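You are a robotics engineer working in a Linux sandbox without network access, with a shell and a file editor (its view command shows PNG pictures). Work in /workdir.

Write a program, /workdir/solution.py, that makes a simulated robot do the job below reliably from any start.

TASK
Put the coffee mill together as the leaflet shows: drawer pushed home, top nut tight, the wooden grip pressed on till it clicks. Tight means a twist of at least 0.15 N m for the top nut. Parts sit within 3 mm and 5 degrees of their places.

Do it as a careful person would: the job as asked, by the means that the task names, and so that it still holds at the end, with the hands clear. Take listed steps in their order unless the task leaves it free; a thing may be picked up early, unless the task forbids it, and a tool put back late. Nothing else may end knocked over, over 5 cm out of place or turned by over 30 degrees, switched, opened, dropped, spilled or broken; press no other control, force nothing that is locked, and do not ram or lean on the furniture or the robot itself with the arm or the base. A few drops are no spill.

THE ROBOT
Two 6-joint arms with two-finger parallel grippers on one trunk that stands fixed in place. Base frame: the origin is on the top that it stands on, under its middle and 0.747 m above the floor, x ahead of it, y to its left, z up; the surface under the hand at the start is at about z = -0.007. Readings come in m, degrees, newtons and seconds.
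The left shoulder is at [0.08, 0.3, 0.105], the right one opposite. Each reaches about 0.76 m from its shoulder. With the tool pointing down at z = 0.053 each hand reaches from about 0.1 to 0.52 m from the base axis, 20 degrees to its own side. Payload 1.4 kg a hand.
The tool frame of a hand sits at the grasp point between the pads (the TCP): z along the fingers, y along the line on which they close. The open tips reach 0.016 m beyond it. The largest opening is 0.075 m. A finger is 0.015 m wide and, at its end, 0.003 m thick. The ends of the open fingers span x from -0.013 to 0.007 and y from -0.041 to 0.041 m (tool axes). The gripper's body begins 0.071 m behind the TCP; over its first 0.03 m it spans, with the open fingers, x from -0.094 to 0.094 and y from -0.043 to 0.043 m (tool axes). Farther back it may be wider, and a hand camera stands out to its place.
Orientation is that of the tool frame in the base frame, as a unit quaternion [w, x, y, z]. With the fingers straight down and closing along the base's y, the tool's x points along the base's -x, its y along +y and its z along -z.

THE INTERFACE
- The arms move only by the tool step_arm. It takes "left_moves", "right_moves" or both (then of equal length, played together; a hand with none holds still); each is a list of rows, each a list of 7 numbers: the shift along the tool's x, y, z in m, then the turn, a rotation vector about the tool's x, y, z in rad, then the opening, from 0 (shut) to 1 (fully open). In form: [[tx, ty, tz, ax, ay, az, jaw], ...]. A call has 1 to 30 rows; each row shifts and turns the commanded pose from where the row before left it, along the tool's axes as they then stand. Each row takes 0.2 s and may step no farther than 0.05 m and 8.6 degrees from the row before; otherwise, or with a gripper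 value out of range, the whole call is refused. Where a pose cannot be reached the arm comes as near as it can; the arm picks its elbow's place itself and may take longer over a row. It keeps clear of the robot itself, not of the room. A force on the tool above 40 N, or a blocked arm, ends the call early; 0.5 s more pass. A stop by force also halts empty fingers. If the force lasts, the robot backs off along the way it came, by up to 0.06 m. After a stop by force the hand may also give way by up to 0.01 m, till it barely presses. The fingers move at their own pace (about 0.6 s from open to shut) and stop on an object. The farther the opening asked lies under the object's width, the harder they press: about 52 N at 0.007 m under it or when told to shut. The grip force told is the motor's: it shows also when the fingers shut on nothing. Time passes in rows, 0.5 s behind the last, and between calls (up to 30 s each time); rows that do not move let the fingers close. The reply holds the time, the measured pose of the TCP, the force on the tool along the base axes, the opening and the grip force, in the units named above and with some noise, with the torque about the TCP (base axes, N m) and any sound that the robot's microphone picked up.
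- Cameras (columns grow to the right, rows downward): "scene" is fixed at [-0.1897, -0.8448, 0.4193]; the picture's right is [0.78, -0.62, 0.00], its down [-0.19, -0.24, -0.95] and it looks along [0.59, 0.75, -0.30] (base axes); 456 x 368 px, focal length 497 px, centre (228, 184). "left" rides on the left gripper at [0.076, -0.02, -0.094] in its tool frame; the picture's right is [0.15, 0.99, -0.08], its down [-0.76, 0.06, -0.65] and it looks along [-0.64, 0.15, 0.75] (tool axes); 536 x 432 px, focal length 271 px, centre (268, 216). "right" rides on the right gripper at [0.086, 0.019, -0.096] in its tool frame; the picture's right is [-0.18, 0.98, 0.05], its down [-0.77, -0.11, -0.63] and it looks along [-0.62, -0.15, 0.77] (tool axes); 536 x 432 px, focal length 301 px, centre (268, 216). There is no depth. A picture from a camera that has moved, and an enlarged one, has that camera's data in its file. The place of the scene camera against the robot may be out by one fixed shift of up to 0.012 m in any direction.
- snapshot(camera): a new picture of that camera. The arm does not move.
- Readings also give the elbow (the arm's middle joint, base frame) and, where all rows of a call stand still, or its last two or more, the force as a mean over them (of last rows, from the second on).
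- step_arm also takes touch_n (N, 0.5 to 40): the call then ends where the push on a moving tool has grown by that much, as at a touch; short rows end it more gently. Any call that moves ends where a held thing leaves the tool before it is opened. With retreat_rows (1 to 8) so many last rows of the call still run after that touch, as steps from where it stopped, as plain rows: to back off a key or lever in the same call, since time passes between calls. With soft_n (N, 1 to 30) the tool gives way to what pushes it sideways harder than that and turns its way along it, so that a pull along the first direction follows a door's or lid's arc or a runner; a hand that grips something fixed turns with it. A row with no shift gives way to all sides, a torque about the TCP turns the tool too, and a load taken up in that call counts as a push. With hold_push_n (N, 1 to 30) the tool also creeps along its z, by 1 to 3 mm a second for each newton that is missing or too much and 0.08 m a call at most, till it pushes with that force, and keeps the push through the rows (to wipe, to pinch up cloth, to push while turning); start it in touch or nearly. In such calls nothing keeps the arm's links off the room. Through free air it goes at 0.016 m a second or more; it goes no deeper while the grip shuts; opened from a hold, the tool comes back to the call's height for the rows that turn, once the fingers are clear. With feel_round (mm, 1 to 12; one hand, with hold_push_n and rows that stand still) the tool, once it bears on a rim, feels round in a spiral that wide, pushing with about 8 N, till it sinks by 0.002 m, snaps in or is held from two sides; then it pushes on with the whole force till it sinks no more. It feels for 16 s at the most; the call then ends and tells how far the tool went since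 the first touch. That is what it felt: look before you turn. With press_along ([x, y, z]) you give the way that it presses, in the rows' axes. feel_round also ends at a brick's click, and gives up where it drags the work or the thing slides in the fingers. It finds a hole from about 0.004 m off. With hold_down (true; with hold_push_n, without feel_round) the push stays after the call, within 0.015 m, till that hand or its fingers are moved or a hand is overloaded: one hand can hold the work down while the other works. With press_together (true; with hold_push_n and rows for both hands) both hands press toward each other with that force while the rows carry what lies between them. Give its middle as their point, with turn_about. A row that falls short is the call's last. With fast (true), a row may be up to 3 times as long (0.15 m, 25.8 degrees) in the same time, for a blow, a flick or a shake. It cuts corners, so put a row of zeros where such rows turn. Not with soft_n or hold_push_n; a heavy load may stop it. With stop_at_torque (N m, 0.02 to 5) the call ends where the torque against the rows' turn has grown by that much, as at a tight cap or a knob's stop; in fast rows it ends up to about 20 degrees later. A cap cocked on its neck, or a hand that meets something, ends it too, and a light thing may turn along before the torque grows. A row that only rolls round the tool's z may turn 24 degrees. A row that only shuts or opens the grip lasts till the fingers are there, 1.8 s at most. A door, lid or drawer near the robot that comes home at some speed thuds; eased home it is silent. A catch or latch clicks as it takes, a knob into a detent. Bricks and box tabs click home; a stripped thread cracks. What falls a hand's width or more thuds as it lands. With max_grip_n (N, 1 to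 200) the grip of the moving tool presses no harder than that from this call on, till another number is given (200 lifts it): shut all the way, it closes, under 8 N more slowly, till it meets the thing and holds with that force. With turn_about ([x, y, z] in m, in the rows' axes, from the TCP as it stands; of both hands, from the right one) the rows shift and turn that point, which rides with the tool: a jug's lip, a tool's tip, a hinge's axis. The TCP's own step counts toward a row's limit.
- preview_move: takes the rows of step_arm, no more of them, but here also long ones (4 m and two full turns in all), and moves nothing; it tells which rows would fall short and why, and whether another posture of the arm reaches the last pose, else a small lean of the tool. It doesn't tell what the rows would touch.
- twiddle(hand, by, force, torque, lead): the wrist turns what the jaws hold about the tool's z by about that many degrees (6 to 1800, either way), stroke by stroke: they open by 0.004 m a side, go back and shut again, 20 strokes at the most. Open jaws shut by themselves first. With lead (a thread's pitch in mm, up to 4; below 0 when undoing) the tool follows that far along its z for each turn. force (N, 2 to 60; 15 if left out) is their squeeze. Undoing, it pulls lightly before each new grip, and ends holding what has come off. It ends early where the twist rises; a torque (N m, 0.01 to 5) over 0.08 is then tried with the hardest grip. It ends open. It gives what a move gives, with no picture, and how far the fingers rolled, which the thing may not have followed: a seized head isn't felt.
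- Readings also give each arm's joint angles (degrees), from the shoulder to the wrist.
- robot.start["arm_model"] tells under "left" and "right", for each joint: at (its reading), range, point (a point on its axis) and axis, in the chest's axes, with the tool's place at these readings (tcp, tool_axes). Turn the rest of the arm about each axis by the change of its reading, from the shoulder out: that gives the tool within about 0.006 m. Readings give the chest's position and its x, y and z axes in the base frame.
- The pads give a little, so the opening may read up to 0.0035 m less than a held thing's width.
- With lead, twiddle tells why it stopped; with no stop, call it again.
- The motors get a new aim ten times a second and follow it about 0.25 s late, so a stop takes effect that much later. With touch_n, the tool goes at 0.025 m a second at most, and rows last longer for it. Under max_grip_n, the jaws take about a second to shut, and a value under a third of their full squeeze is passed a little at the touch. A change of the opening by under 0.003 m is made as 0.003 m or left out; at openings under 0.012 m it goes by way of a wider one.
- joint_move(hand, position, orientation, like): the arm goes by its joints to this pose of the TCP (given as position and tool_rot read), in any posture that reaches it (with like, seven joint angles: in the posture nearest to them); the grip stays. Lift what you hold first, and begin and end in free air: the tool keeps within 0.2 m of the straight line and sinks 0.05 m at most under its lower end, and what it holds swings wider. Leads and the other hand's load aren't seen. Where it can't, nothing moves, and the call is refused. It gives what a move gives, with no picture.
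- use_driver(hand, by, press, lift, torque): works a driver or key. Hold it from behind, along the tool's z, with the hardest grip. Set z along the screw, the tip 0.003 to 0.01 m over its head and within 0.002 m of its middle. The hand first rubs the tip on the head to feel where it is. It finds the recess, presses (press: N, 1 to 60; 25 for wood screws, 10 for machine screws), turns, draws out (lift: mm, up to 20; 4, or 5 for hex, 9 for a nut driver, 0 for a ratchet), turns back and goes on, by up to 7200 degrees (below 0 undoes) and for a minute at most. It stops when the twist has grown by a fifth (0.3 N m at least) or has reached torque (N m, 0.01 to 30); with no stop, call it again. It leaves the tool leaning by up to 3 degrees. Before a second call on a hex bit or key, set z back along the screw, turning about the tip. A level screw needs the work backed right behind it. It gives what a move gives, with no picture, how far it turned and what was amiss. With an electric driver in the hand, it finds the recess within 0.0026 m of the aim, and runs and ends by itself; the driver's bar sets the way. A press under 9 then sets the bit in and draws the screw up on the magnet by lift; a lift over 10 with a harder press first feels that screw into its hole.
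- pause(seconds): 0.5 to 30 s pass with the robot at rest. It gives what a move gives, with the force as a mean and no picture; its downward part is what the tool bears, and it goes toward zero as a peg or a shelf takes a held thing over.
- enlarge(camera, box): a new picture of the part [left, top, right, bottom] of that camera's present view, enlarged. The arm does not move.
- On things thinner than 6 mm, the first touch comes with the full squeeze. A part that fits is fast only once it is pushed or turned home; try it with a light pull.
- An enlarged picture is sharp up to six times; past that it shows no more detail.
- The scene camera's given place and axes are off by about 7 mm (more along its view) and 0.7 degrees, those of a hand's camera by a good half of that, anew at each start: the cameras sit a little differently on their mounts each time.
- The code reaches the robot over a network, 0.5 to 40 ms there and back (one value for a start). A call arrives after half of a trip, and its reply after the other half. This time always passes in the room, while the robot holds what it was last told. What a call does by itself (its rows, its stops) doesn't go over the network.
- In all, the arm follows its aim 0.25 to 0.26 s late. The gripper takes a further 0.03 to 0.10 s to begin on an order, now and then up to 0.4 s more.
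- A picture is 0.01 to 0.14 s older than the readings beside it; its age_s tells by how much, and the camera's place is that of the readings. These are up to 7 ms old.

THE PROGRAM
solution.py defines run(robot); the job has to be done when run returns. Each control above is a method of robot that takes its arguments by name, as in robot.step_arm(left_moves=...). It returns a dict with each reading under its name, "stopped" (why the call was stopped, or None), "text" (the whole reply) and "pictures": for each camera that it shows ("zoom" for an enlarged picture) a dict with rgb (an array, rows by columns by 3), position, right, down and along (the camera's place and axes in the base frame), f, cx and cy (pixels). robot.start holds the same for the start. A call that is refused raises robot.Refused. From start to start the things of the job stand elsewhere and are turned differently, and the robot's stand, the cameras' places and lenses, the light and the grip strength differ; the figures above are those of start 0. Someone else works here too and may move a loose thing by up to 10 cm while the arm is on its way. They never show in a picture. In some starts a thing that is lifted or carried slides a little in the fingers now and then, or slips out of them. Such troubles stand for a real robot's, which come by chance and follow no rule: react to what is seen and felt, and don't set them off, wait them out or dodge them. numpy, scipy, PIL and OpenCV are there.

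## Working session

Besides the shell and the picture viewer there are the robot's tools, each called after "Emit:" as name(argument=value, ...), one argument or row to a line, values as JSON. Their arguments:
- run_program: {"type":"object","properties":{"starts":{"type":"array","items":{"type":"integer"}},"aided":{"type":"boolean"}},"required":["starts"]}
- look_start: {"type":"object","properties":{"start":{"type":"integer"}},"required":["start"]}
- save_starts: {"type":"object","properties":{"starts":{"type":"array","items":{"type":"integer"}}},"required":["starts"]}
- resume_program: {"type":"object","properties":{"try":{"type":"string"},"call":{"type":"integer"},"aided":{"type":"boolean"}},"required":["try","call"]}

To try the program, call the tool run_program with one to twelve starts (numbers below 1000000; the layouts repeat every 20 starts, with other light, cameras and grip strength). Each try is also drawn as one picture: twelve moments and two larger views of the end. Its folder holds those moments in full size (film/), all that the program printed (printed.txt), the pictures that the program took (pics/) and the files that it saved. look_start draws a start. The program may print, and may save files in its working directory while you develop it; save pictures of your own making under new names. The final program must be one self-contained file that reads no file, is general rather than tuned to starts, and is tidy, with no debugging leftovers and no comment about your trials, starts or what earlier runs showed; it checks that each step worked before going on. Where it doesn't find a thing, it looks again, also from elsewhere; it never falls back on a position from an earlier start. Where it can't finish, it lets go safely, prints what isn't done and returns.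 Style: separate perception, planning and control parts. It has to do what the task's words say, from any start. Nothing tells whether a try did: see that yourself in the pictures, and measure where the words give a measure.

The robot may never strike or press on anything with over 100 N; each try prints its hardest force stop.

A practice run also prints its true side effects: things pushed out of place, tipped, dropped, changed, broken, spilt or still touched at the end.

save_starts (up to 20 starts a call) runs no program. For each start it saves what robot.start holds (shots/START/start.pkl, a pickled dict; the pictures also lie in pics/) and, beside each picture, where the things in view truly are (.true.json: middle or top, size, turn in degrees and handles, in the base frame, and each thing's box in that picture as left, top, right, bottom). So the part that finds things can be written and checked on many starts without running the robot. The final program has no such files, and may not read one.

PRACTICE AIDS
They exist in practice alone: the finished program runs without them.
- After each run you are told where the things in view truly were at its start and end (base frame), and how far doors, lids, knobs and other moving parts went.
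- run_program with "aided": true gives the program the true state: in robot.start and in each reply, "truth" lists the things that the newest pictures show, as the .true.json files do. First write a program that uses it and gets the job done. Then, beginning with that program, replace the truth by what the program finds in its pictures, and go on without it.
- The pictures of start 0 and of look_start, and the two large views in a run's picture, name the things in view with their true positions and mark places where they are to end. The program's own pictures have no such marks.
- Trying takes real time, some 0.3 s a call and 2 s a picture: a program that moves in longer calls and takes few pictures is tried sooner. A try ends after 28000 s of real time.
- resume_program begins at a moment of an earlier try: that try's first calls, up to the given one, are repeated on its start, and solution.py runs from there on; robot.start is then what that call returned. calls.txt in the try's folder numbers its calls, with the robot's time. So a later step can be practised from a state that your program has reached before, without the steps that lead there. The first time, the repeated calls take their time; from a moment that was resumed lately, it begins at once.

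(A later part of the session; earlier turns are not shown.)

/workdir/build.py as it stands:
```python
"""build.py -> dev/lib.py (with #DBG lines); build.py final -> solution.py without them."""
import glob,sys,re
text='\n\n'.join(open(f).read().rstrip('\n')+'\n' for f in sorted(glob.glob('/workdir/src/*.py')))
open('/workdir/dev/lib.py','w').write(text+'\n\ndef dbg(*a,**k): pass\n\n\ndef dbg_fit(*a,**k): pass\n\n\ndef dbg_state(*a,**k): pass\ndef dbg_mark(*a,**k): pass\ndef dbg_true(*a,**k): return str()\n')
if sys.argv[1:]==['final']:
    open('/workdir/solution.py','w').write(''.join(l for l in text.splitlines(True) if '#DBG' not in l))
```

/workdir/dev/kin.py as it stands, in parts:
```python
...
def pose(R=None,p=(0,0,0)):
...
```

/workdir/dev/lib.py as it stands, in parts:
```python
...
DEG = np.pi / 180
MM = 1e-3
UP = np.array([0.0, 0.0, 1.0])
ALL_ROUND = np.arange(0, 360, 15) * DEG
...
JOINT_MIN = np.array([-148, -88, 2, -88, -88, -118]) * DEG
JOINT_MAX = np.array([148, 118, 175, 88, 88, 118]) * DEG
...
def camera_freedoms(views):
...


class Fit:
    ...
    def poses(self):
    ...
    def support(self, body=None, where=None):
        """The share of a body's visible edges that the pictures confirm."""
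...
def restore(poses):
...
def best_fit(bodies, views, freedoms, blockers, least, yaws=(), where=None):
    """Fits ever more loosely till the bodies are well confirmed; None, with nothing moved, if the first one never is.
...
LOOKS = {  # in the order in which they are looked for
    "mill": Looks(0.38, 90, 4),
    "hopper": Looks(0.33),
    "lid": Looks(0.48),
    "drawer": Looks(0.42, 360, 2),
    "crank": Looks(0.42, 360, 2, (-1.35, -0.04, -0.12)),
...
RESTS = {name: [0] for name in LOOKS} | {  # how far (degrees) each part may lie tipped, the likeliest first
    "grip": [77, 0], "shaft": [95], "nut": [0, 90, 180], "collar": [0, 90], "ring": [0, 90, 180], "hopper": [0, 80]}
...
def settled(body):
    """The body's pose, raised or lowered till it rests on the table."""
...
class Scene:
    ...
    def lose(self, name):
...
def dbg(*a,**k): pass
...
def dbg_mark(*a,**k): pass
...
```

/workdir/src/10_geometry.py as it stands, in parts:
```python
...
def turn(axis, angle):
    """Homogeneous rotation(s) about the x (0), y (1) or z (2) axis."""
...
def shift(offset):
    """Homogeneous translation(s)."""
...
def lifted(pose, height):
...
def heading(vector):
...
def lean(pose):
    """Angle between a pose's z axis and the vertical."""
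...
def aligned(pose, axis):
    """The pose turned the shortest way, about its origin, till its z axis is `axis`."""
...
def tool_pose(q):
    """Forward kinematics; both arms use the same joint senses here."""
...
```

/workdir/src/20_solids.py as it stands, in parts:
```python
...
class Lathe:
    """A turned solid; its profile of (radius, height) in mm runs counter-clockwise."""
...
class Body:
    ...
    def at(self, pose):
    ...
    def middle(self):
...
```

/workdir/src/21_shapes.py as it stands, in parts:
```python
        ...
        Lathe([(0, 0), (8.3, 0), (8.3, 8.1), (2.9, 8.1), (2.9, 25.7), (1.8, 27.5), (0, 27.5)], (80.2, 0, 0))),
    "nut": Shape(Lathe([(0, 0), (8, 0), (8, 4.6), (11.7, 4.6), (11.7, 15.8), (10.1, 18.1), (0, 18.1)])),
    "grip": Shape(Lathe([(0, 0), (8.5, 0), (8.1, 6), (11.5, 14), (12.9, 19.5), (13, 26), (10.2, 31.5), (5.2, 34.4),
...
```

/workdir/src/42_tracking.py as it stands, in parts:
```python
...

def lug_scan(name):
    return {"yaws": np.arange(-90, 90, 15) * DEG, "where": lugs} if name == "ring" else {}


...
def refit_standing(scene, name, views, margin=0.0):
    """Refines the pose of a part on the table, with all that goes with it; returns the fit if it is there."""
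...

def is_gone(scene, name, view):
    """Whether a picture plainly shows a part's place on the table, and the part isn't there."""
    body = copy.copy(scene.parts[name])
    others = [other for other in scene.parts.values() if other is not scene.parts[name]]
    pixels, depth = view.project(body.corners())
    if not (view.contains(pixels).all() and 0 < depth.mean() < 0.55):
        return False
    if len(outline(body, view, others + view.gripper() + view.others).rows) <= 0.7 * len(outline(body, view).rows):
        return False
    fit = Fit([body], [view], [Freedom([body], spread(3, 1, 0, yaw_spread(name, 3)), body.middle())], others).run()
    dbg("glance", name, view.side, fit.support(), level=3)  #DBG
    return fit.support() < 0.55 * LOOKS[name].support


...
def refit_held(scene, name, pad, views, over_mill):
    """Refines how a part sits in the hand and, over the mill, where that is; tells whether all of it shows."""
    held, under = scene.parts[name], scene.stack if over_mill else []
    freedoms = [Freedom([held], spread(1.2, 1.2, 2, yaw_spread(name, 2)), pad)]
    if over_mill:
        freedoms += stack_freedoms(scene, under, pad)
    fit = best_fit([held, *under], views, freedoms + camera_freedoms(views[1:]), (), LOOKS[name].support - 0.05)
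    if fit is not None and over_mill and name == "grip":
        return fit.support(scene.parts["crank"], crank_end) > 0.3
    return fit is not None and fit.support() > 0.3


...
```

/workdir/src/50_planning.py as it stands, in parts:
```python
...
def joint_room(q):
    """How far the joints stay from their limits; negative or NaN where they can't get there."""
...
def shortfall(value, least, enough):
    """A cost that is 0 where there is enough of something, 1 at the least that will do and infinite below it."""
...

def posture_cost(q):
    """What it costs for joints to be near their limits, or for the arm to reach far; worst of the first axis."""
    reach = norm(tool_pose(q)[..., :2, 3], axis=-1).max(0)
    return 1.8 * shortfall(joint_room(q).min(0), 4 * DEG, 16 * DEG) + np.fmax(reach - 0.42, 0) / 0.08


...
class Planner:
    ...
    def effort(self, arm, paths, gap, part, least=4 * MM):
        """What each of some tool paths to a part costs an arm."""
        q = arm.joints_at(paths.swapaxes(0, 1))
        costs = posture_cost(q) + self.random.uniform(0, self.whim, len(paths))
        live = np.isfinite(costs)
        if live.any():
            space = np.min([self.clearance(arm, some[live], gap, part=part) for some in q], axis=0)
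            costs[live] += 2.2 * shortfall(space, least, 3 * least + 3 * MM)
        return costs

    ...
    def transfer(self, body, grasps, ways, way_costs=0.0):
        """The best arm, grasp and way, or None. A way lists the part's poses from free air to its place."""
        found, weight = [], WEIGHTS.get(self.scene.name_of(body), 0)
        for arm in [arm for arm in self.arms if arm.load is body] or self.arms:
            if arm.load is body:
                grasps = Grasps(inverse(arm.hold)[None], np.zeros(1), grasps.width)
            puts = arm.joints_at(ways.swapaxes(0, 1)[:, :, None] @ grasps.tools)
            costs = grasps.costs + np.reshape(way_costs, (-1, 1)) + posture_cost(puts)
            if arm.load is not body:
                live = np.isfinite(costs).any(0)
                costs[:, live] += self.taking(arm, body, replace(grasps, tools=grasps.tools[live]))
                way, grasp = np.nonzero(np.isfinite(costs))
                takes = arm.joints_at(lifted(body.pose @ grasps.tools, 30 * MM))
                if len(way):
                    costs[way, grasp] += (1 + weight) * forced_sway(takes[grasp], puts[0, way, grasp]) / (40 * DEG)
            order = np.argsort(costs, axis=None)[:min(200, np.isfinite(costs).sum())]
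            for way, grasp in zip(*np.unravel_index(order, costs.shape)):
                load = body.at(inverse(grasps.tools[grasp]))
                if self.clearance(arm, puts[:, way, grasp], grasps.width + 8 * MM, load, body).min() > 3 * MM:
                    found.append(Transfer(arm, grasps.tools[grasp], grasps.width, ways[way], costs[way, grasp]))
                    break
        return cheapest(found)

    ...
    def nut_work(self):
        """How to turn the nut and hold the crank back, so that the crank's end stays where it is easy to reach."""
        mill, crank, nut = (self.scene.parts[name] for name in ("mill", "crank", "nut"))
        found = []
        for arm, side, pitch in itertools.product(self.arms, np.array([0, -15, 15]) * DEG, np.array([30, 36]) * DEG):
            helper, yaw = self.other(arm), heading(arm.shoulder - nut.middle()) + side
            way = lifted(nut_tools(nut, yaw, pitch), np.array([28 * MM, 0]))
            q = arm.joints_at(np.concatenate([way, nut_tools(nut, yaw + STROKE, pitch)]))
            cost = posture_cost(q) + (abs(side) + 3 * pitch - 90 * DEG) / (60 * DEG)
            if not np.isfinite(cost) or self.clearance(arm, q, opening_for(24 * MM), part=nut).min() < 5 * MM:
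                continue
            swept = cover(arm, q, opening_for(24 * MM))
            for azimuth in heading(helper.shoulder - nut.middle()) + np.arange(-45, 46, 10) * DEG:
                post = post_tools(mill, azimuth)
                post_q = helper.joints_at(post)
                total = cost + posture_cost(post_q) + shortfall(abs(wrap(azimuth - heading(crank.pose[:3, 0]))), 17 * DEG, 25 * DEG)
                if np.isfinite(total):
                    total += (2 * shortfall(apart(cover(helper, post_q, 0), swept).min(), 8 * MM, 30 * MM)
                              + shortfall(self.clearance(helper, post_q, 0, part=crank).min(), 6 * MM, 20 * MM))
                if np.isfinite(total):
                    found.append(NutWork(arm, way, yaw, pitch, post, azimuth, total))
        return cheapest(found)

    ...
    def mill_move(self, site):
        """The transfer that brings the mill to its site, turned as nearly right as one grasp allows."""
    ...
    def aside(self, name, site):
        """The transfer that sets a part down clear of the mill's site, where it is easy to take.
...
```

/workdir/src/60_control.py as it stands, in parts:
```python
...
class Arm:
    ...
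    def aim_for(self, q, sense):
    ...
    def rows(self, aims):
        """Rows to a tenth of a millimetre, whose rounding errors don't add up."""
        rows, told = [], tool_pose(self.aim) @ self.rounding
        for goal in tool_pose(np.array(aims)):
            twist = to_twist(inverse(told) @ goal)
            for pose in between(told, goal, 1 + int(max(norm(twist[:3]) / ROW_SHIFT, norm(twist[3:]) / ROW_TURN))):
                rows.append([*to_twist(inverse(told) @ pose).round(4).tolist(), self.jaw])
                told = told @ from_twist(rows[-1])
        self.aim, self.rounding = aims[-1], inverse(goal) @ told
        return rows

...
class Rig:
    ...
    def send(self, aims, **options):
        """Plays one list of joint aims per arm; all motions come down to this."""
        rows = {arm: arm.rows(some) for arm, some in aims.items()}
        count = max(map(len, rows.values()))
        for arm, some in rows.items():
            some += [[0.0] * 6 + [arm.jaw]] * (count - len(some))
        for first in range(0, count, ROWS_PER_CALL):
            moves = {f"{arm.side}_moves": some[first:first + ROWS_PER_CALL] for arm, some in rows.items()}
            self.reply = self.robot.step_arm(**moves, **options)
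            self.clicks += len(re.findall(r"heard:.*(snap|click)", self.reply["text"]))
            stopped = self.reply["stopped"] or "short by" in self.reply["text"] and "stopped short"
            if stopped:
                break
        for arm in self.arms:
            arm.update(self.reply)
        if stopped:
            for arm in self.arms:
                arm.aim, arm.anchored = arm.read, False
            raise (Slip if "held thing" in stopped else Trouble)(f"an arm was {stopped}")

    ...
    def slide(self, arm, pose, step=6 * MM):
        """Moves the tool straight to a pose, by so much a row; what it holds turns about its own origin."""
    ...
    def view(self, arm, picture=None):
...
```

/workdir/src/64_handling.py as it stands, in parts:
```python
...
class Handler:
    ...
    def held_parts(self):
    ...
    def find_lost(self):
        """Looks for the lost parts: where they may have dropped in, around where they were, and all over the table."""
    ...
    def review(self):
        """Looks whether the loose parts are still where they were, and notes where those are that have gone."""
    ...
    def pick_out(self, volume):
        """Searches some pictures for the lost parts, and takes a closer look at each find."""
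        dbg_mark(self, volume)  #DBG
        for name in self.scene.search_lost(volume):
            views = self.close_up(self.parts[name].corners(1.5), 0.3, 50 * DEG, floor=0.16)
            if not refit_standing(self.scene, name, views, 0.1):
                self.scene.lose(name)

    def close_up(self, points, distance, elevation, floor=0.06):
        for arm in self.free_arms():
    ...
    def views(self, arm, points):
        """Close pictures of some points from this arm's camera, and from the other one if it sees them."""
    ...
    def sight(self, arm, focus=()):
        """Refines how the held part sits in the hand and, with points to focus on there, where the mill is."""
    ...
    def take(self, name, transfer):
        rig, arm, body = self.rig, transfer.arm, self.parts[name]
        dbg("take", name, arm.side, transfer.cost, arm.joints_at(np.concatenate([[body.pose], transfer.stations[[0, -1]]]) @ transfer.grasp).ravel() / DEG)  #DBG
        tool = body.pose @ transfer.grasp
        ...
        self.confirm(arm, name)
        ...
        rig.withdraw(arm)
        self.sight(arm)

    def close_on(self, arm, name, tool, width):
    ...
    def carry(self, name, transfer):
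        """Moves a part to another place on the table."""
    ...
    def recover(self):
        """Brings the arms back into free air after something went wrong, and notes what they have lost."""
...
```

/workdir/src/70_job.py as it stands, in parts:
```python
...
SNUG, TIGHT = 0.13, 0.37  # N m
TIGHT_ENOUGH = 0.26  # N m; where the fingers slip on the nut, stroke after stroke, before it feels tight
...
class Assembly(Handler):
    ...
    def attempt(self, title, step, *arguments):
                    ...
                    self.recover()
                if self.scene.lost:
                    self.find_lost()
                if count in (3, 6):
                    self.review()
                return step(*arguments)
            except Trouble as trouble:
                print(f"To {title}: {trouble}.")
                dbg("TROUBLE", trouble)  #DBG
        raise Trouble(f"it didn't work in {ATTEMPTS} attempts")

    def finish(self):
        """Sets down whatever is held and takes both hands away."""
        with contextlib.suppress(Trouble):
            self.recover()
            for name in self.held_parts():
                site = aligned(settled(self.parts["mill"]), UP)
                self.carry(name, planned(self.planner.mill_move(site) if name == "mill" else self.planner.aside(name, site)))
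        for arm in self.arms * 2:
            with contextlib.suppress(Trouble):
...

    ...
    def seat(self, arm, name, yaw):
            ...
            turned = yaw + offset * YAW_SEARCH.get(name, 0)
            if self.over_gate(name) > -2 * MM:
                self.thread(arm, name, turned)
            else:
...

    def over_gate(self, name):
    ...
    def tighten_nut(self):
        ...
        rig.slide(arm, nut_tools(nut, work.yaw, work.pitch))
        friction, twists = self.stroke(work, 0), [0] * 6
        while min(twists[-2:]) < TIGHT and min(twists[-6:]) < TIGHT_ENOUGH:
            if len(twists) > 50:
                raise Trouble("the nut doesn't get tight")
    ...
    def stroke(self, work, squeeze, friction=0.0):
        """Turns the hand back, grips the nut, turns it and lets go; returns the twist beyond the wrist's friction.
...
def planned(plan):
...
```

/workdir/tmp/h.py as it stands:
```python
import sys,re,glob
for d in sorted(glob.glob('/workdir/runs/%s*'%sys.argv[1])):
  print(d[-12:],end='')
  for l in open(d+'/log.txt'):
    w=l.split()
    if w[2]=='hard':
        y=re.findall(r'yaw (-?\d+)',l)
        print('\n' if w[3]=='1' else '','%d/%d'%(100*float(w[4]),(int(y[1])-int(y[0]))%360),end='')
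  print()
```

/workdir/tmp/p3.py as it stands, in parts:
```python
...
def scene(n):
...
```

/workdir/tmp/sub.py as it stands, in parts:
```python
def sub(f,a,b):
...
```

```bash
cd /workdir && grep "short by" runs/0[2345]*/log.txt | cut -c1-210 | sed 's/out of reach, approached as far as the arm can//'; awk '$1>=176 && $1<=200' runs/051_start128/log.txt | grep -v learn | cut -c1-200 | head -5; grep -n -B6 -A6 "short by" runs/051_start128/log.txt | cut -c1-190 | head -24
```

```text
runs/029_start6/log.txt:778 1010s TEXT left hand : row 4 (row 4: the arm would meet the other arm; short by 0.003 m and 0.0 degrees)
runs/041_start107/log.txt:208 317s TEXT right hand : row 3 (row 3: the arm would meet the robot's body; short by 0.005 m and 1.0 degrees)
runs/041_start107/log.txt:215 328s TEXT right hand : row 1 (row 1: the arm would meet the robot's body; short by 0.01 m and 1.0 degrees)
runs/041_start107/log.txt:222 337s TEXT right hand : row 1 (row 1: the arm would meet the robot's body; short by 0.007 m and 1.0 degrees)
runs/041_start107/log.txt:352 687s TEXT right hand : row 18 (row 18: the arm would meet the robot's body; short by 0.004 m and 1.0 degrees)
runs/041_start107/log.txt:380 719s TEXT right hand : row 3 (row 3: the arm would meet the robot's body; short by 0.007 m and 0.0 degrees)
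runs/051_start128/log.txt:173 284s TEXT right hand : row 25 (row 25: joint 4 at its end (1 is at the shoulder); short by 0.006 m and 7.0 degrees)
runs/051_start128/log.txt:175 285s TEXT right hand : row 1 (row 1: joint 4 at its end (1 is at the shoulder); short by 0.007 m and 0.0 degrees)
runs/051_start128/log.txt:177 287s TEXT right hand : row 1 (row 1: joint 4 at its end (1 is at the shoulder); short by 0.007 m and 0.0 degrees)
runs/051_start128/log.txt:179 289s TEXT right hand : row 1 (row 1: joint 4 at its end (1 is at the shoulder); short by 0.007 m and 0.0 degrees)
runs/051_start128/log.txt:181 290s TEXT right hand : row 1 (row 1: joint 4 at its end (1 is at the shoulder); short by 0.008 m and 0.0 degrees)
runs/051_start128/log.txt:183 292s TEXT right hand : row 1 (row 1: joint 4 at its end (1 is at the shoulder); short by 0.007 m and 0.0 degrees)
176 286s    l at [218.8 164.3 106.2] miss [-0.6  0.2  0.3] dq [ 0.   0.  -0.   0.2 -0.  -0. ] 000000 F [2.2 0.1 0. ] gap 0.0
177 287s TEXT right hand out of reach, approached as far as the arm can: row 1 (row 1: joint 4 at its end (1 is at the shoulder); short by 0.007 m and 0.0 degrees)
177 287s TROUBLE an arm was stopped short
177 287s MARK put the drawer in
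178 288s    l at [218.4 164.6 106.5] miss [-0.4  0.2  0.2] dq [0.1 0.  0.  0.2 0.  0. ] 000000 F [ 0.8  0.2 -1. ] gap 0.0
360-169 274s pulse [0.  2.7 0.  2.1 0.  0. ] [ 0.   1.4 -0.3  1.2  0.2 -0.4] [6.  2.8 6.  6.5 7.2 6.1]
361-169 274s trim 2 [-0.8  0.3 -0.9 -0.1 -0.6 -0.3]
362-170 276s    r at [ 248.2 -312.1  110.6] miss [-0.5  0.4 -0.1] dq [0.1 0.  0.  0.1 0.  0. ] 000000 F [ 0.3 -0.2 -0.2] gap 58.7
363-170 276s gap 58.70 58.56
364-171 278s    r at [ 250.6 -313.7  139.1] miss [ 2.4 -1.7 -0.5] dq [-0.1  0.   0.  -0.7  0.1  0. ] 0--+00 F [-1.2 -0.6 -8.1] gap 58.7
365-172 278s fit f0172_18_mill mill 0.67 | [-0.6  0.7  1.3  0.4  0.4  0.2]
366:173 284s TEXT right hand out of reach, approached as far as the arm can: row 25 (row 25: joint 4 at its end (1 is at the shoulder); short by 0.006 m and 7.0 degrees)
367-173 284s TROUBLE an arm was stopped short
368-173 284s MARK put the drawer in
369-174 285s    l at [219.6 164.1 105.8] miss [-0.1  0.2  0.1] dq [0.1 0.  0.  0.1 0.1 0. ] 000000 F [ 3.7 -0.9  0.4] gap 0.0
370:175 285s TEXT right hand out of reach, approached as far as the arm can: row 1 (row 1: joint 4 at its end (1 is at the shoulder); short by 0.007 m and 0.0 degrees)
371-175 285s TROUBLE an arm was stopped short
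372-175 285s MARK put the drawer in
373-176 286s    l at [218.8 164.3 106.2] miss [-0.6  0.2  0.3] dq [ 0.   0.  -0.   0.2 -0.  -0. ] 000000 F [2.2 0.1 0. ] gap 0.0
374:177 287s TEXT right hand out of reach, approached as far as the arm can: row 1 (row 1: joint 4 at its end (1 is at the shoulder); short by 0.007 m and 0.0 degrees)
375-177 287s TROUBLE an arm was stopped short
376-177 287s MARK put the drawer in
377-178 288s    l at [218.4 164.6 106.5] miss [-0.4  0.2  0.2] dq [0.1 0.  0.  0.2 0.  0. ] 000000 F [ 0.8  0.2 -1. ] gap 0.0
378:179 289s TEXT right hand out of reach, approached as far as the arm can: row 1 (row 1: joint 4 at its end (1 is at the shoulder); short by 0.007 m and 0.0 degrees)
379-179 289s TROUBLE an arm was stopped short
380-179 289s MARK put the drawer in
381-180 290s    l at [218.4 164.6 106.5] miss [ 0. -0.  0.] dq [ 0.  0.  0. -0.  0.  0.] 000000 F [-0.6 -1.4 -0.7] gap 0.0
382:181 290s TEXT right hand out of reach, approached as far as the arm can: row 1 (row 1: joint 4 at its end (1 is at the shoulder); short by 0.008 m and 0.0 degrees)
383-181 290s TROUBLE an arm was stopped short
```

```bash
cd /workdir && sed -n '172,177p' runs/051_start128/calls.txt | cut -c1-200; grep -A3 -B2 "short by" runs/041_start107/log.txt | cut -c1-200 | sed 's/out of reach, approached as far as the arm can//' | head -40; for n in 208 215 352 380; do grep -E "^ *$n[ :]" runs/041_start107/calls.txt | cut -c1-200; done
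```

```text
172 277.5 s enlarge
173 283.8 s step_arm
174 284.7 s step_arm
175 285.4 s step_arm
176 286.4 s step_arm
177 287.1 s step_arm
207 315s fit f0207_26_drawer_mill drawer 0.76 mill 0.67 | [-0.1 -1.  -1.7  0.5  0.2  1. ] [ 1.8  3.5  0.8  0.4 -0.2  0.3] [0.8 4.9 2.  0.  0.  0.4]
207 315s out 35.62 TRUE drawer c=[  0.2 -49.3  28.5] yaw 1 tilt 0 z [11. 46.]
208 317s TEXT right hand : row 3 (row 3: the arm would meet the robot's body; short by 0.005 m and 1.0 degrees)
208 317s TROUBLE an arm was stopped short
208 317s MARK push the drawer home
209 318s    l at [154.7 143.9 136.1] miss [0.5 0.2 0.1] dq [ 0.   0.  -0.  -0.  -0.1  0.1] 000000 F [-1.7 -0.9  1.4] gap 0.0
--
214 326s fit f0214_27_drawer_mill drawer 0.80 mill 0.69 | [-0.3 -0.2  0.2  0.2  0.2 -0.3] [-1.1  3.3  1.3  0.3 -0.2  0.2] [-2.6 -1.2  0.2  0.   0.   0.1]
214 326s out 35.95 TRUE drawer c=[  0.2 -49.3  28.5] yaw 1 tilt 0 z [11. 46.]
215 328s TEXT right hand : row 1 (row 1: the arm would meet the robot's body; short by 0.01 m and 1.0 degrees)
215 328s TROUBLE an arm was stopped short
215 328s MARK push the drawer home
216 328s    l at [151.9 141.7 138.2] miss [ 0.  -0.2 -0.1] dq [ 0.   0.   0.  -0.1  0.   0. ] 000000 F [ 0.8  1.7 -1.7] gap 0.0
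--
221 336s fit f0221_28_drawer_mill drawer 0.76 mill 0.70 | [ 0.   0.   0.1  0.  -0.1 -0. ] [ 0.3  3.4  2.2  0.2 -0.3  0.2] [0.7 0.4 0.9 0.  0.  0.1]
221 336s out 35.91 TRUE drawer c=[  0.2 -49.3  28.5] yaw 1 tilt 0 z [11. 46.]
222 337s TEXT right hand : row 1 (row 1: the arm would meet the robot's body; short by 0.007 m and 1.0 degrees)
222 337s TROUBLE an arm was stopped short
222 337s MARK push the drawer home
223 338s    l at [151.5 145.3 135.5] miss [0.2 0.2 0.3] dq [ 0.  -0.1  0.  -0.  -0.1  0. ] 000000 F [-1.  -1.4  0.1] gap 0.0
--
351 682s fit f0351_37_drawer_mill drawer 0.78 mill 0.66 | [ 0.4 -0.5 -0.3 -0.1  0.2 -0.3] [-0.3  1.1  0.1  0.   0.   0.2]
351 682s out 35.97 TRUE drawer c=[  0.2 -49.3  28.5] yaw 1 tilt 0 z [11. 46.]
352 687s TEXT right hand : row 18 (row 18: the arm would meet the robot's body; short by 0.004 m and 1.0 degrees)
352 687s TROUBLE an arm was stopped short
352 687s MARK push the drawer home
353 688s    l at [153.4 144.7 137.2] miss [ 0.2 -0.2  0.2] dq [-0.   0.  -0.  -0.  -0.1 -0. ] 000000 F [ 3.2 -0.9  2.3] gap 0.0
--
378 716s    r at [211.  -44.9  30.8] miss [ 0.  -0.2  0.1] dq [ 0.  -0.1  0.   0.   0.  -0. ] 000000 F [0.  1.2 0.7] gap 6.1
379 718s    r at [185.1 -67.9  34.4] miss [3.6 6.7 3.6] dq [ 0.8  0.5  0.3 -2.9  1.5 -0.3] +-++++ F [3.6 3.4 0.4] gap 5.9
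380 719s TEXT right hand : row 3 (row 3: the arm would meet the robot's body; short by 0.007 m and 0.0 degrees)
380 719s TROUBLE an arm was stopped short
208 317.3 s step_arm
215 327.5 s step_arm
352 687.2 s step_arm
```

```bash
cd /workdir && cat > tmp/e.py <<'EOF'
from sub import sub
c='src/60_control.py'
sub(c,'''        """Rows to a tenth of a millimetre, whose rounding errors don't add up."""
        rows, told = [], tool_pose(self.aim) @ self.rounding
        for goal in tool_pose(np.array(aims)):''','''        """Rows within the joints' ranges and to a tenth of a millimetre, whose rounding errors don't add up."""
        margin = (0.5 if self.anchored else 2.5) * DEG
        aims = np.clip(aims, JOINT_MIN + margin, JOINT_MAX - margin)
        rows, told = [], tool_pose(self.aim) @ self.rounding
        for goal in tool_pose(aims):''')
sub(c,'''                arm.aim, arm.anchored = arm.read, False
''','''                arm.aim, arm.anchored = arm.read if self.reply["stopped"] else arm.aim_for(arm.q, np.zeros(6)), False
''')
p='src/50_planning.py'
sub(p,'''def posture_cost(q):
    """What it costs for joints to be near their limits, or for the arm to reach far; worst of the first axis."""
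    reach = norm(tool_pose(q)[..., :2, 3], axis=-1).max(0)
    return 1.8 * shortfall(joint_room(q).min(0), 4 * DEG, 16 * DEG) + np.fmax(reach - 0.42, 0) / 0.08''','''def posture_cost(arm, q):
    """What it costs for joints to be near their limits, or for the arm to reach far; worst of the first axis."""
    reach = norm(tool_pose(q)[..., :2, 3], axis=-1).max(0)
    room = np.minimum(joint_room(q), joint_room(q - arm.calibration.errors[:6]) + 1 * DEG).min(0)
    return 1.8 * shortfall(room, 4 * DEG, 16 * DEG) + np.fmax(reach - 0.42, 0) / 0.08''')
sub(p,'costs = posture_cost(q) + self','costs = posture_cost(arm, q) + self')
sub(p,'posture_cost(puts)','posture_cost(arm, puts)')
sub(p,'cost = posture_cost(q) + (abs','cost = posture_cost(arm, q) + (abs')
sub(p,'posture_cost(post_q)','posture_cost(helper, post_q)')
t='src/42_tracking.py'
sub(t,'''def lug_scan(name):
    return {"yaws": np.arange(-90, 90, 15) * DEG, "where": lugs} if name == "ring" else {}''','''def lug_scan(name, within=90):
    return {"yaws": np.arange(-within, within + 1, 15) * DEG, "where": lugs} if name == "ring" else {}''')
sub(t,'''    fit = best_fit([held, *under], views, freedoms + camera_freedoms(views[1:]), (), LOOKS[name].support - 0.05)''','''    fit = best_fit([held, *under], views, freedoms + camera_freedoms(views[1:]), scene.parts.values(),
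                   LOOKS[name].support - 0.05, **lug_scan(name, 30))''')
sub(t,'''def is_gone(''','''def refit_tumbled(scene, name, views):
    """Fits a part that has been found again, whichever way up it may rest there; tells whether it is there."""
    body = scene.parts[name]
    found, cameras = copy.copy(body), [(view, view.pose) for view in views]
    guesses = [found.pose]
    for tip in RESTS[name] * (len(RESTS[name]) > 1):
        for yaw in ALL_ROUND[::3] if tip % 180 else [0]:
            model = body.at(turn(2, heading(found.pose[:3, 2]) + yaw) @ turn(1, tip * DEG))
            guesses.append(shift((found.middle() - model.middle()) * [1, 1, 0]) @ settled(model))
    best, best_support = [(body, found.pose)], 0
    for body.pose in guesses:
        fit = refit_standing(scene, name, views, 0.1)
        dbg("tumbled", name, lean(body.pose) / DEG, fit and fit.support(), level=3)  #DBG
        if fit and fit.support() > best_support:
            best, best_support = fit.poses(), fit.support()
        restore(cameras)
    restore(best)
    return best_support > 0


def is_gone(''')
h='src/64_handling.py'
sub(h,'''            if not refit_standing(self.scene, name, views, 0.1):
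                self.scene.lose(name)

    def close_up''','''            dbg_mark(self, views)  #DBG
            if not refit_tumbled(self.scene, name, views):
                self.scene.lose(name)

    def close_up''')
sub(h,'''        self.sight(arm)
        self.rig.slide(arm, lifted(place, 9 * MM)''','''        with contextlib.suppress(Trouble):
            self.sight(arm)
        self.rig.slide(arm, lifted(place, 9 * MM)''')
j='src/70_job.py'
sub(j,'''                if self.scene.lost:
                    self.find_lost()
                if count in (3, 6):
                    self.review()''','''                if count in (3, 6):
                    self.put_down()
                if self.scene.lost:
                    self.find_lost()
                if count in (3, 6):
                    self.review()''')
sub(j,'''    def finish(self):
        """Sets down whatever is held and takes both hands away."""
        with contextlib.suppress(Trouble):
            self.recover()
            for name in self.held_parts():
                site = aligned(settled(self.parts["mill"]), UP)
                self.carry(name, planned(self.planner.mill_move(site) if name == "mill" else self.planner.aside(name, site)))
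''','''    def put_down(self):
        """Sets down whatever is held, if there is a place for it."""
        site = aligned(settled(self.parts["mill"]), UP)
        for name in self.held_parts():
            with contextlib.suppress(Trouble):
                move = self.planner.mill_move(site) if name == "mill" else self.planner.aside(name, site)
                self.carry(name, planned(move))

    def finish(self):
        """Takes both hands away, empty."""
        with contextlib.suppress(Trouble):
            self.recover()
        self.put_down()
''')
sub(j,'''            if self.over_gate(name) > -2 * MM:
                self.thread''','''            if self.over_gate(name) > -5 * MM:
                self.thread''')
sub(j,'''self.stroke(work, 0), [0] * 6
        while min(twists[-2:]) < TIGHT and min(twists[-6:]) < TIGHT_ENOUGH:
            if len(twists) > 50:''','''self.stroke(work, 0), [0] * 6
        while min(twists[-2:]) < TIGHT and min(twists[-3:]) < TIGHT_ENOUGH:
            if len(twists) > 50:''')
sub('src/21_shapes.py','''Lathe([(0, 0), (8, 0), (8, 4.6), (11.7, 4.6), (11.7, 15.8), (10.1, 18.1), (0, 18.1)])''','''Lathe([(0, 11), (3.2, 11), (3.2, 1), (4.2, 0), (8, 0), (8, 4.6), (11.7, 4.6), (11.7, 15.8),
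                        (10.1, 18.1), (0, 18.1)])''')
EOF
./py tmp/e.py && python3 build.py && ./st "resume=('051_start126',398),until='tighten',attempts=5" && python3 tmp/h.py 046 | cut -c1-250; cat tmp/dims.py; cat src/20_solids.py | sed -n 1,191p
```

```text
046_start119
 5/350 5/358 4/6 4/14 4/22 4/30 4/38 2/47 4/55 3/63 2/71 1/79 3/87
 2/95 5/101 5/110 5/118 1/126 4/134 4/142 8/150 4/157 6/166 8/173 6/182 8/189
 6/197 8/205 9/214 11/221 12/228 13/237 17/245 16/253 20/261 24/268 23/277 22/284 23/291
 20/298 24/305 28/313 31/321 34/329 35/336 41/345
 35/348 40/358
046_start120
046_start121
 7/280 5/289 11/297 12/305 12/314 14/321 13/329 16/337 15/346 19/353 15/1 13/8 17/16
 16/20 18/29 20/37 20/45 20/53 21/61 21/70 15/78 19/85 18/93 19/101 19/109 22/117
 22/118 27/126 45/132
 31/134 40/137
046_start122
 4/290 4/298 4/307 7/314 7/323 5/331 9/339 9/348 9/355 6/3 5/11 6/19 3/27
 7/32 2/41 7/49 6/57 4/64 6/72 7/80 4/88 5/96 7/104 7/112 0/120 4/128
 5/132 0/141 6/148 7/157 14/164 7/172 9/180 8/188 15/195 18/204 28/209 36/217 36/224
 4/230 7/239 10/246 11/255 11/262 14/270 13/278 15/286 15/294 17/302 18/308 20/316 21/324
 16/328 18/337 28/345 22/353 24/0 25/7 26/14 18/18 28/23 34/31 30/38 28/46 28/53
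 13/53 26/58 25/66 33/69 55/73
 30/75 46/79
046_start123
 7/283 4/291 7/299 9/307 7/315 6/322 8/331 7/339 10/346 9/354 8/2 7/10 7/18
 7/24 10/33 10/41 6/48 11/56 12/65 4/72 4/80 10/88 7/96 6/104 7/112 6/120
 10/125 8/132 7/140 11/148 11/156 9/164 10/172 10/181 8/188 11/197 13/205 6/213 9/220
 4/224 8/232 7/241 8/249 10/257 12/264 15/272 13/282 8/289 11/296 12/304 8/311 10/319
 7/326 8/334 10/342 12/350 13/358 15/6 13/14 15/21 16/29 18/37 20/45 18/53 18/61
 21/61 25/73 25/81 25/89 30/96 28/104 31/112 32/120 37/127 35/135 34/142 40/149
 21/150 34/158 36/166 46/172
046_start124
 13/261 10/269 13/278 17/286 15/294 19/301 19/309 20/317 22/325 24/333 28/341 23/349 24/357
 23/359 22/7 27/14 31/22 34/29 31/38 30/44 36/52 34/59 35/68 34/75 39/83
 26/83 42/89
from logs import *
import draw
sys.path.insert(0,'tmp'); from ortho import start6; from f import NAMES,truth_body
def fit_dims(make,P,bodies,vs,free,sd=1.5,fixed=(),blockers=(),rounds=(6,4,3,2,1.5,1,1)):
    """make(**P)->list of shapes, one per body"""
    P=dict(P); P0=dict(P); keys=[k for k in P if k not in fixed]
    def setp():
        for b,s in zip(bodies,make(**P)): b.shape=s
    setp()
    F=Fit(bodies,vs,free,blockers); F.measure(None); F.move(F.search())
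    for tol in rounds:
        F.measure(3*tol); cols=[]
        for k in keys:
            for eps in (1e-4,-1e-4,None):
                if eps is None: cols.append(np.zeros(len(F.slopes))); break
                S=dict(zip(bodies,make(**{**P,k:P[k]+eps})))
                if all(S[b].edges.shape==b.shape.edges.shape and abs(S[b].edges[:,:3]-b.shape.edges[:,:3]).max()<1e-5 for b in bodies):
                    c=[]
                    for b,v,l in F.outlines:
                        d=(S[b].edges-b.shape.edges)[l.rows]/eps*sd*b.scale
                        out=unit(l.points-apply(b.pose,b.shape.edges[l.rows,:3]*b.scale))
                        c.append(((d[:,:3]@b.pose[:3,:3].T+d[:,13:]*out)*l.slopes).sum(1))
                    cols.append(np.concatenate(c)); break
        n=len(F.state); sl=F.slopes; st=F.state
        F.slopes=np.c_[sl,np.array(cols).T]; F.state=np.r_[st,[(P[k]-P0[k])/sd for k in keys]]
        step=F.settle((tol,tol)); sig=np.sqrt(np.diag(F.variance))[n:]*sd; F.slopes=sl; F.state=st; F.move(step[:n])
        for k,d in zip(keys,step[n:]): P[k]+=d*sd
        setp()
    F.measure(4); F.settle((1,)); F.last=None
    print('  support %.2f'%F.support(),' '.join('%s=%.1f%s'%(k,P[k],'?' if s>.4 else '') for k,s in zip(keys,sig)))
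    return F,P
M={}
M['mill']=(lambda bx,by,bh,tx,ty,t0,t1,wx,wy,ox,oz,ri,ro,sz,ci,co,sl,rr:[Shape(Block((-bx,bx),(-by,by),(0,bh),rr),Block((-tx,tx),(-ty,ty),(t0,t1),rr),Block((-wx,-ox),(-wy,wy),(bh,t0)),Block((ox,wx),(-wy,wy),(bh,t0)),Block((-ox,ox),(-wy,-44),(oz,t0)),Block((-ox,ox),(44,wy),(bh,t0)),Lathe([(ri,t1),(ro,t1),(ro,sz-co),(ro-co,sz),(ri+ci,sz),(ri,sz-ci)],slot=sl))],
  dict(bx=63,by=62,bh=8.1,tx=61,ty=60,t0=78,t1=91,wx=55,wy=54,ox=29.5,oz=45,ri=21.1,ro=29.3,sz=103,ci=1.5,co=1.5,sl=4.5,rr=2),('bx','by','sz','sl'))
M['drawer']=(lambda fx,fy,fz,wo,wi,L,wz,bz,bt,kz,kr,k1,k2:[Shape(Block((-fx,fx),(0,fy),(0,fz)),Block((-wo,-wi),(fy,L),(0,wz)),Block((wi,wo),(fy,L),(0,wz)),Block((-wi,wi),(L-bt,L),(0,bz)),Block((-wi,wi),(fy,L-bt),(0,4)),Lathe([(0,0),(3,0),(3,5),(kr,k1),(kr,k2),(4.5,114-L),(0,114-L)],(0,0,kz),np.pi/2))],
  dict(fx=28.5,fy=7,fz=35,wo=28,wi=23,L=99,wz=34,bz=33.5,bt=5,kz=17.5,kr=7.5,k1=8,k2=12),())
M['shaft']=(lambda c0,cr,c1,c2,c2r,r,h0,af,h1,tr,t1,tt:[Shape(Lathe([(0,0),(3,0),(3,c0),(cr,c0),(cr,c1),(c2r,c2),(r,c2),(r,h0),(0,h0)]),Convex(hexagon(af,(h0,h1))+hexagon(5.5,(h1+2.5,))),Lathe([(0,h1+2.5),(tr,h1+2.5),(tr,t1),(tt,140),(0,140)]))],
  dict(c0=19.5,cr=13.2,c1=22,c2=45,c2r=5.8,r=4.5,h0=118,af=7.5,h1=127,tr=2.6,t1=138.2,tt=1.7),())
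M['ring']=(lambda r,h,ri,l,w,l0,l1,rb,zb:[Shape(Lathe([(15,0),(r,0),(r,h),(ri,h),(rb,zb)]),Block((20,l),(-w,w),(l0,l1)),Block((-l,-20),(-w,w),(l0,l1)))],dict(r=20.5,h=21,ri=17.4,l=27.5,w=2.9,l0=3,l1=11,rb=14,zb=4),('h',))
M['hopper']=(lambda a,ai,z1,r2,r3,R,Ri,H,hr,hi,hz,nr,nz:[Shape(Lathe([(ai,0),(a,0),(a,z1),(r2,33),(r3,46),(R,H),(Ri,H),(r3-2,46),(r2-2,34),(nr,nz),(ai,nz-2)]),Lathe([(hi,hz-12),(hr,hz-12),(hr,hz),(hi,hz)]))],dict(a=33,ai=30.5,z1=24,r2=38,r3=41.5,R=43,Ri=41,H=61,hr=9.6,hi=5.6,hz=55,nr=26,nz=22),('H',))
M['lid']=(lambda R,d0,d1,d2,br,H,hi:[Shape(Lathe([(hi,d0),(R,d0),(R,d1),(br,d2),(br,H),(hi,H)]))],dict(R=43.5,d0=4,d1=7,d2=8,br=11,H=22,hi=5.3),('H',))
M['collar']=(lambda r,h,hi,c:[Shape(Lathe([(hi,0),(r,0),(r,h),(hi+c,h),(hi,h-c)]))],dict(r=13.7,h=10.6,hi=5.1,c=1.1),())
M['crank']=(lambda hi,r,h,w,b0,b1,er,eh,pr,p1,L,H:[Shape(Lathe([(hi,0),(r,0),(r,h),(hi,h)]),Block((9,74),(-w,w),(b0,b1),.8),Lathe([(0,0),(er,0),(er,eh),(pr,eh),(pr,p1),(1.8,H),(0,H)],(L,0,0)))],dict(hi=4.3,r=10.8,h=11,w=5.6,b0=2.5,b1=8.5,er=8.4,eh=10.9,pr=2.9,p1=26,L=80,H=27.6),())
M['nut']=(lambda r,z0,z1,c,H,rb:[Shape(Lathe([(0,0),(rb,0),(rb,z0),(r,z0),(r,z1),(c,H),(0,H)]))],dict(r=11.9,z0=4,z1=16.6,c=10.4,H=18.2,rb=8),())
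M['grip']=(lambda a,b,c,d,e,f,g,H:[Shape(Lathe([(0,0),(a,0),(b,6),(c,14),(d,19.5),(e,26),(f,31.5),(g,H),(0,H)]))],dict(a=8.1,b=7.6,c=11.2,d=13,e=13.5,f=10.3,g=5,H=35),())
if __name__=='__main__':
    V,cal,truth=start6(); ims=[]
    for n in sys.argv[1:]:
        tags={'mill':['mill body','seat'],'shaft':['burr shaft','tip','cone']}.get(n,[NAMES[n]])
        vs=[v for v in V if v.tag in tags and (v.zoom or n=='mill')]
        if n=='mill': vs+=pickle.load(open('tmp/cal_005_start6.pkl','rb'))[0][2::5]
        for v in vs: v.locate()
        b=truth_body(n,truth,(0.001,0.003,-0.002)); p0=truth_body(n,truth).pose; print(n)
        F,P=fit_dims(M[n][0],M[n][1],[b],vs,[Freedom([b],spread(4,2.5,.5 if n!='grip' else 5,2 if n!='grip' else 10),b.corners().mean(0))]+camera_freedoms(vs,spread(.4,.4,.06,.06)),fixed=M[n][2])
        print('  at',p0[:2,3],'off',(b.pose[:3,3]-p0[:3,3])/MM,to_twist(b.pose@inverse(p0))[3:]/DEG)
        ims+=[draw.overlay(F,v,.85,crop=True) for v in (vs if n not in('shaft','mill') else vs[2::2] if n=='shaft' else vs[1::4])]
    cv2.imwrite('tmp/m.png',draw.pack(ims)[...,::-1])
# ---------------------------------------------------------------------------
# Shape models
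#
# A solid gives its signed distance and samples of its edges. A sample is a row
# of: point, tangent, the normals of the two faces that meet there, whether the
# edge shows even when it isn't the outline, and its rounding radius.
# ---------------------------------------------------------------------------

def edge_rows(points, tangent, first, second, sharp, rounding=0.0):
    rows = np.zeros((len(points), 14))
    for at, values in zip((0, 3, 6, 9), (points, tangent, first, second)):
        rows[:, at:at + 3] = values
    rows[:, 12], rows[:, 13] = sharp, rounding
    return rows


def spaced(start, end):
    """Sample points on a line; long lines get them more thinly."""
    count = int(1.1 * (norm(end - start) / MM) ** 0.75 + 0.63)
    return start + np.outer((np.arange(count) + 0.5) / max(count, 1), end - start)


class Convex:
    """The convex hull of some corners (mm), optionally with rounded edges."""

    def __init__(self, corners, rounding=0.0):
        self.corners, self.rounding = np.array(corners, float) * MM, rounding * MM
        hull = ConvexHull(self.corners)
        self.planes = hull.equations[np.unique(hull.equations.round(7) + 0.0, axis=0, return_index=True)[1]]
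        touching = np.abs(self.corners @ self.planes[:, :3].T + self.planes[:, 3]) < 1e-7
        rows = []
        for i, j in itertools.combinations(range(len(self.corners)), 2):
            normals = self.planes[touching[i] & touching[j], :3]
            if len(normals) == 2:
                start, end = self.corners[[i, j]]
                rows.append(edge_rows(spaced(start, end), unit(end - start), *normals,
                                      normals[0] @ normals[1] < 0.8, self.rounding))
        self.edges = np.vstack(rows)

    def distance(self, points):
        return (points @ self.planes[:, :3].T + self.planes[:, 3]).max(-1) - self.rounding


class Block(Convex):
    """A box over three ranges (mm), optionally with a bore along the z axis."""

    def __init__(self, x, y, z, rounding=0.0, bore=0.0):
        ranges = [(min(r) + rounding, max(r) - rounding) for r in (x, y, z)]
        super().__init__(list(itertools.product(*ranges)), rounding)
        self.middle, self.half = self.corners.mean(0), np.ptp(self.corners, axis=0) / 2
        self.bore = bore * MM

    def distance(self, points):
        beyond = np.abs(points - self.middle) - self.half
        signed = norm(np.maximum(beyond, 0), axis=-1) + np.minimum(beyond.max(-1), 0) - self.rounding
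        return np.maximum(signed, self.bore - np.hypot(points[..., 0], points[..., 1])) if self.bore else signed


class Lathe:
    """A turned solid; its profile of (radius, height) in mm runs counter-clockwise."""
    FACETS = 72

    def __init__(self, profile, at=(0, 0, 0), tip=0.0, slot=None):
        self.profile = np.array(profile, float) * MM
        self.frame = shift(np.array(at) * MM) @ turn(0, tip)
        self.slot = slot
        self.steps = np.roll(self.profile, -1, 0) - self.profile
        normals = unit(self.steps)[:, ::-1] * [1, -1]
        rows = []
        for k, (corner, step) in enumerate(zip(self.profile, self.steps)):
            if corner[0] > 0:
                count = 4 * int(4.3 * (corner[0] / MM) ** 0.5)
                angles = (np.arange(count) + 0.5) * 2 * np.pi / count
                rows.append(edge_rows(self.spin(corner, angles), self.spin((1, 0), angles + np.pi / 2),
                                      self.spin(normals[k - 1], angles), self.spin(normals[k], angles),
                                      normals[k - 1] @ normals[k] < 0.8))
            angles, half = np.arange(self.FACETS) * 2 * np.pi / self.FACETS, np.pi / self.FACETS
            for point in spaced(corner, corner + step):
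                if point[0] > 0 and abs(normals[k, 0]) > 0.1:
                    rows.append(edge_rows(self.spin(point, angles), self.spin(unit(step), angles),
                                          self.spin(normals[k], angles - half),
                                          self.spin(normals[k], angles + half), False))
        self.edges = moved_edges(self.frame, np.vstack(rows))
        if slot:
            self.edges = self.edges[np.abs(self.edges[:, 1]) > slot * MM]

    @staticmethod
    def spin(point, angles):
        return np.c_[point[0] * np.cos(angles), point[0] * np.sin(angles), np.full(len(angles), point[1])]

    def distance(self, points):
        local = (points - self.frame[:3, 3]) @ self.frame[:3, :3]
        r = np.hypot(local[..., 0], local[..., 1])[..., None] - self.profile[:, 0]
        z = local[..., 2:] - self.profile[:, 1]
        dr, dz = self.steps.T
        along = np.clip((r * dr + z * dz) / (dr ** 2 + dz ** 2), 0, 1)
        on_axis = (self.profile[:, 0] == 0) & (dr == 0)
        size = np.sqrt(((r - along * dr) ** 2 + (z - along * dz) ** 2 + on_axis).min(-1))
        crossings = ((z >= 0) != (z >= dz)) & ((z * dr - r * dz) * dz > 0)
        signed = np.where(crossings.sum(-1) % 2, -size, size)
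        return np.maximum(signed, self.slot * MM - np.abs(local[..., 1])) if self.slot else signed


def moved_edges(pose, edges):
    out = edges.copy()
    out[:, :12] = (edges[:, :12].reshape(-1, 3) @ pose[:3, :3].T).reshape(-1, 12)
    out[:, :3] += pose[:3, 3]
    return out


def prism(outline_, heights):
    return Convex([(x, y, z) for x, y in outline_ for z in heights])


def hexagon(across, heights):
    """Corners of a hexagon with flats toward +x and -x, at each of the heights."""
    angles = (np.arange(6) + 0.5) * np.pi / 3
    return [(across / 3 ** 0.5 * np.cos(a), across / 3 ** 0.5 * np.sin(a), z) for z in heights for a in angles]


class Shape:
    """A union of solids."""

    def __init__(self, *solids):
        self.solids = solids
        kept = []
        for solid in solids:
            edges = solid.edges
            probe = edges[:, :3] + unit(edges[:, 6:9] + edges[:, 9:12]) * (edges[:, 13:] + 0.3 * MM)
            exposed = np.ones(len(edges), bool)
            for other in solids:
                if other is not solid:
                    exposed &= other.distance(probe) > 0.27 * MM
            kept.append(edges[exposed])
        self.edges = np.vstack(kept)
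        self.low = (self.edges[:, :3] - self.edges[:, 13:]).min(0)
        self.high = (self.edges[:, :3] + self.edges[:, 13:]).max(0)
        surface = self.edges[:, :3] + self.edges[:, 13:] * unit(self.edges[:, 6:9] + self.edges[:, 9:12])
        skin = [surface[norm(surface, axis=1).argmax()]]
        while (gaps := cdist(surface, skin).min(1)).max() > 15 * MM or len(skin) < 60:
            skin.append(surface[gaps.argmax()])
        self.skin = np.array(skin)

    def distance(self, points):
        return np.min([solid.distance(points) for solid in self.solids], axis=0)


@dataclass(eq=False)
class Body:
    """A shape at some pose and scale."""
    shape: Shape
    pose: np.ndarray
    scale: float = 1.0

    def at(self, pose):
        return Body(self.shape, pose, self.scale)

    def point(self, local_mm):
        return apply(self.pose, np.array(local_mm, float) * MM * self.scale)

    def middle(self):
        return apply(self.pose, (self.shape.low + self.shape.high) / 2 * self.scale)

    def skin(self):
        """Points spread evenly over the body."""
        return apply(self.pose, self.shape.skin * self.scale)

    def corners(self, growth=1.0):
        corners = self.point(np.array(list(itertools.product(*zip(self.shape.low, self.shape.high)))) / MM)
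        return self.middle() + growth * (corners - self.middle())

    def distance(self, points):
        return self.shape.distance((points - self.pose[:3, 3]) @ self.pose[:3, :3] / self.scale) * self.scale

    def hides(self, points, eye):
        """Which of the points this body hides from the eye."""
        start = apply(inverse(self.pose), points) / self.scale
        way = apply(inverse(self.pose), eye) / self.scale - start
        length, way = norm(way, axis=1), unit(way) + 1e-12
        low, high = (self.shape.low - start) / way, (self.shape.high - start) / way
        gone = np.maximum(np.minimum(low, high).max(1), 0)
        end = np.minimum(np.maximum(low, high).min(1), length)
        hidden, live = np.zeros(len(points), bool), np.flatnonzero(gone < end)
        for count in range(45):
            if not len(live):
                break
            free = self.shape.distance(start[live] + gone[live, None] * way[live])
            hidden[live] = free < 0
            gone[live] += np.maximum(free, (0.6 + 0.08 * count) * MM)
            live = live[(free >= 0) & (gone[live] < end[live])]
        return hidden
```

Emit:
resume_program(
  try="051_start126",
  call=398,
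  aided=true,
)

```text
start 126: the program ran to its end; ended at 812 s after 208 calls; force stops 0; side effects: none; picture: runs/052_start126/film.png
truly, at the start (base frame, m): mill body middle [0.405, -0.061, 0.05], turned 104.0 degrees; mill drawer middle [0.291, 0.072, 0.016], turned 104.0 degrees; burr shaft middle [0.437, -0.176, 0.074], turned -90.0 degrees; ring burr middle [0.29, -0.121, 0.009], turned 105.0 degrees; copper hopper middle [0.425, 0.227, 0.029], turned 52.0 degrees; hopper lid middle [0.427, 0.08, 0.01], turned -22.0 degrees; thrust collar middle [0.228, -0.128, 0.004], turned -95.0 degrees; crank middle [0.354, -0.302, 0.013], turned -141.0 degrees; top nut middle [0.199, -0.227, 0.008], turned 174.0 degrees; crank grip middle [0.128, -0.162, 0.011], turned -174.0 degrees; tube cap middle [0.397, 0.321, 0.007], turned -55.0 degrees; tube cap middle [0.301, 0.371, 0.007], turned -130.0 degrees; burr holder middle [0.437, -0.176, 0.011], turned -82.0 degrees; tube cap middle [0.394, 0.44, 0.007], turned -88.0 degrees; tube cap middle [0.329, 0.438, 0.007], turned -88.0 degrees; tube cap middle [0.469, 0.464, 0.007], turned -58.0 degrees
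truly, at the end (base frame, m): mill body middle [0.274, 0.009, 0.05], turned 179.0 degrees; mill drawer middle [0.274, 0.023, 0.028], turned 179.0 degrees; burr shaft middle [0.274, 0.01, 0.128], turned -38.0 degrees; ring burr middle [0.274, 0.01, 0.099], turned -1.0 degrees; copper hopper middle [0.274, 0.01, 0.119], turned 81.0 degrees; hopper lid middle [0.427, 0.08, 0.01], turned -22.0 degrees; thrust collar middle [0.228, -0.128, 0.004], turned -95.0 degrees; crank middle [0.268, -0.031, 0.188], turned -98.0 degrees; top nut middle [0.321, -0.125, 0.008], turned -76.0 degrees; crank grip middle [0.128, -0.162, 0.011], turned -174.0 degrees; burr holder middle [0.438, -0.176, 0.011], turned -82.0 degrees; leaflet middle [0.627, -0.018, 0.123], turned -88.0 degrees
To put the nut on: the nut doesn't show in the hand as it should.
To put the nut on: the nut doesn't show in the hand as it should.
To put the nut on: the nut doesn't show in the hand as it should.
To put the nut on: a pose is out of the right arm's reach.
To put the nut on: the nut isn't where it was.
GAVE UP put the nut on it didn't work in 5 attempts
606 calls 259s
```

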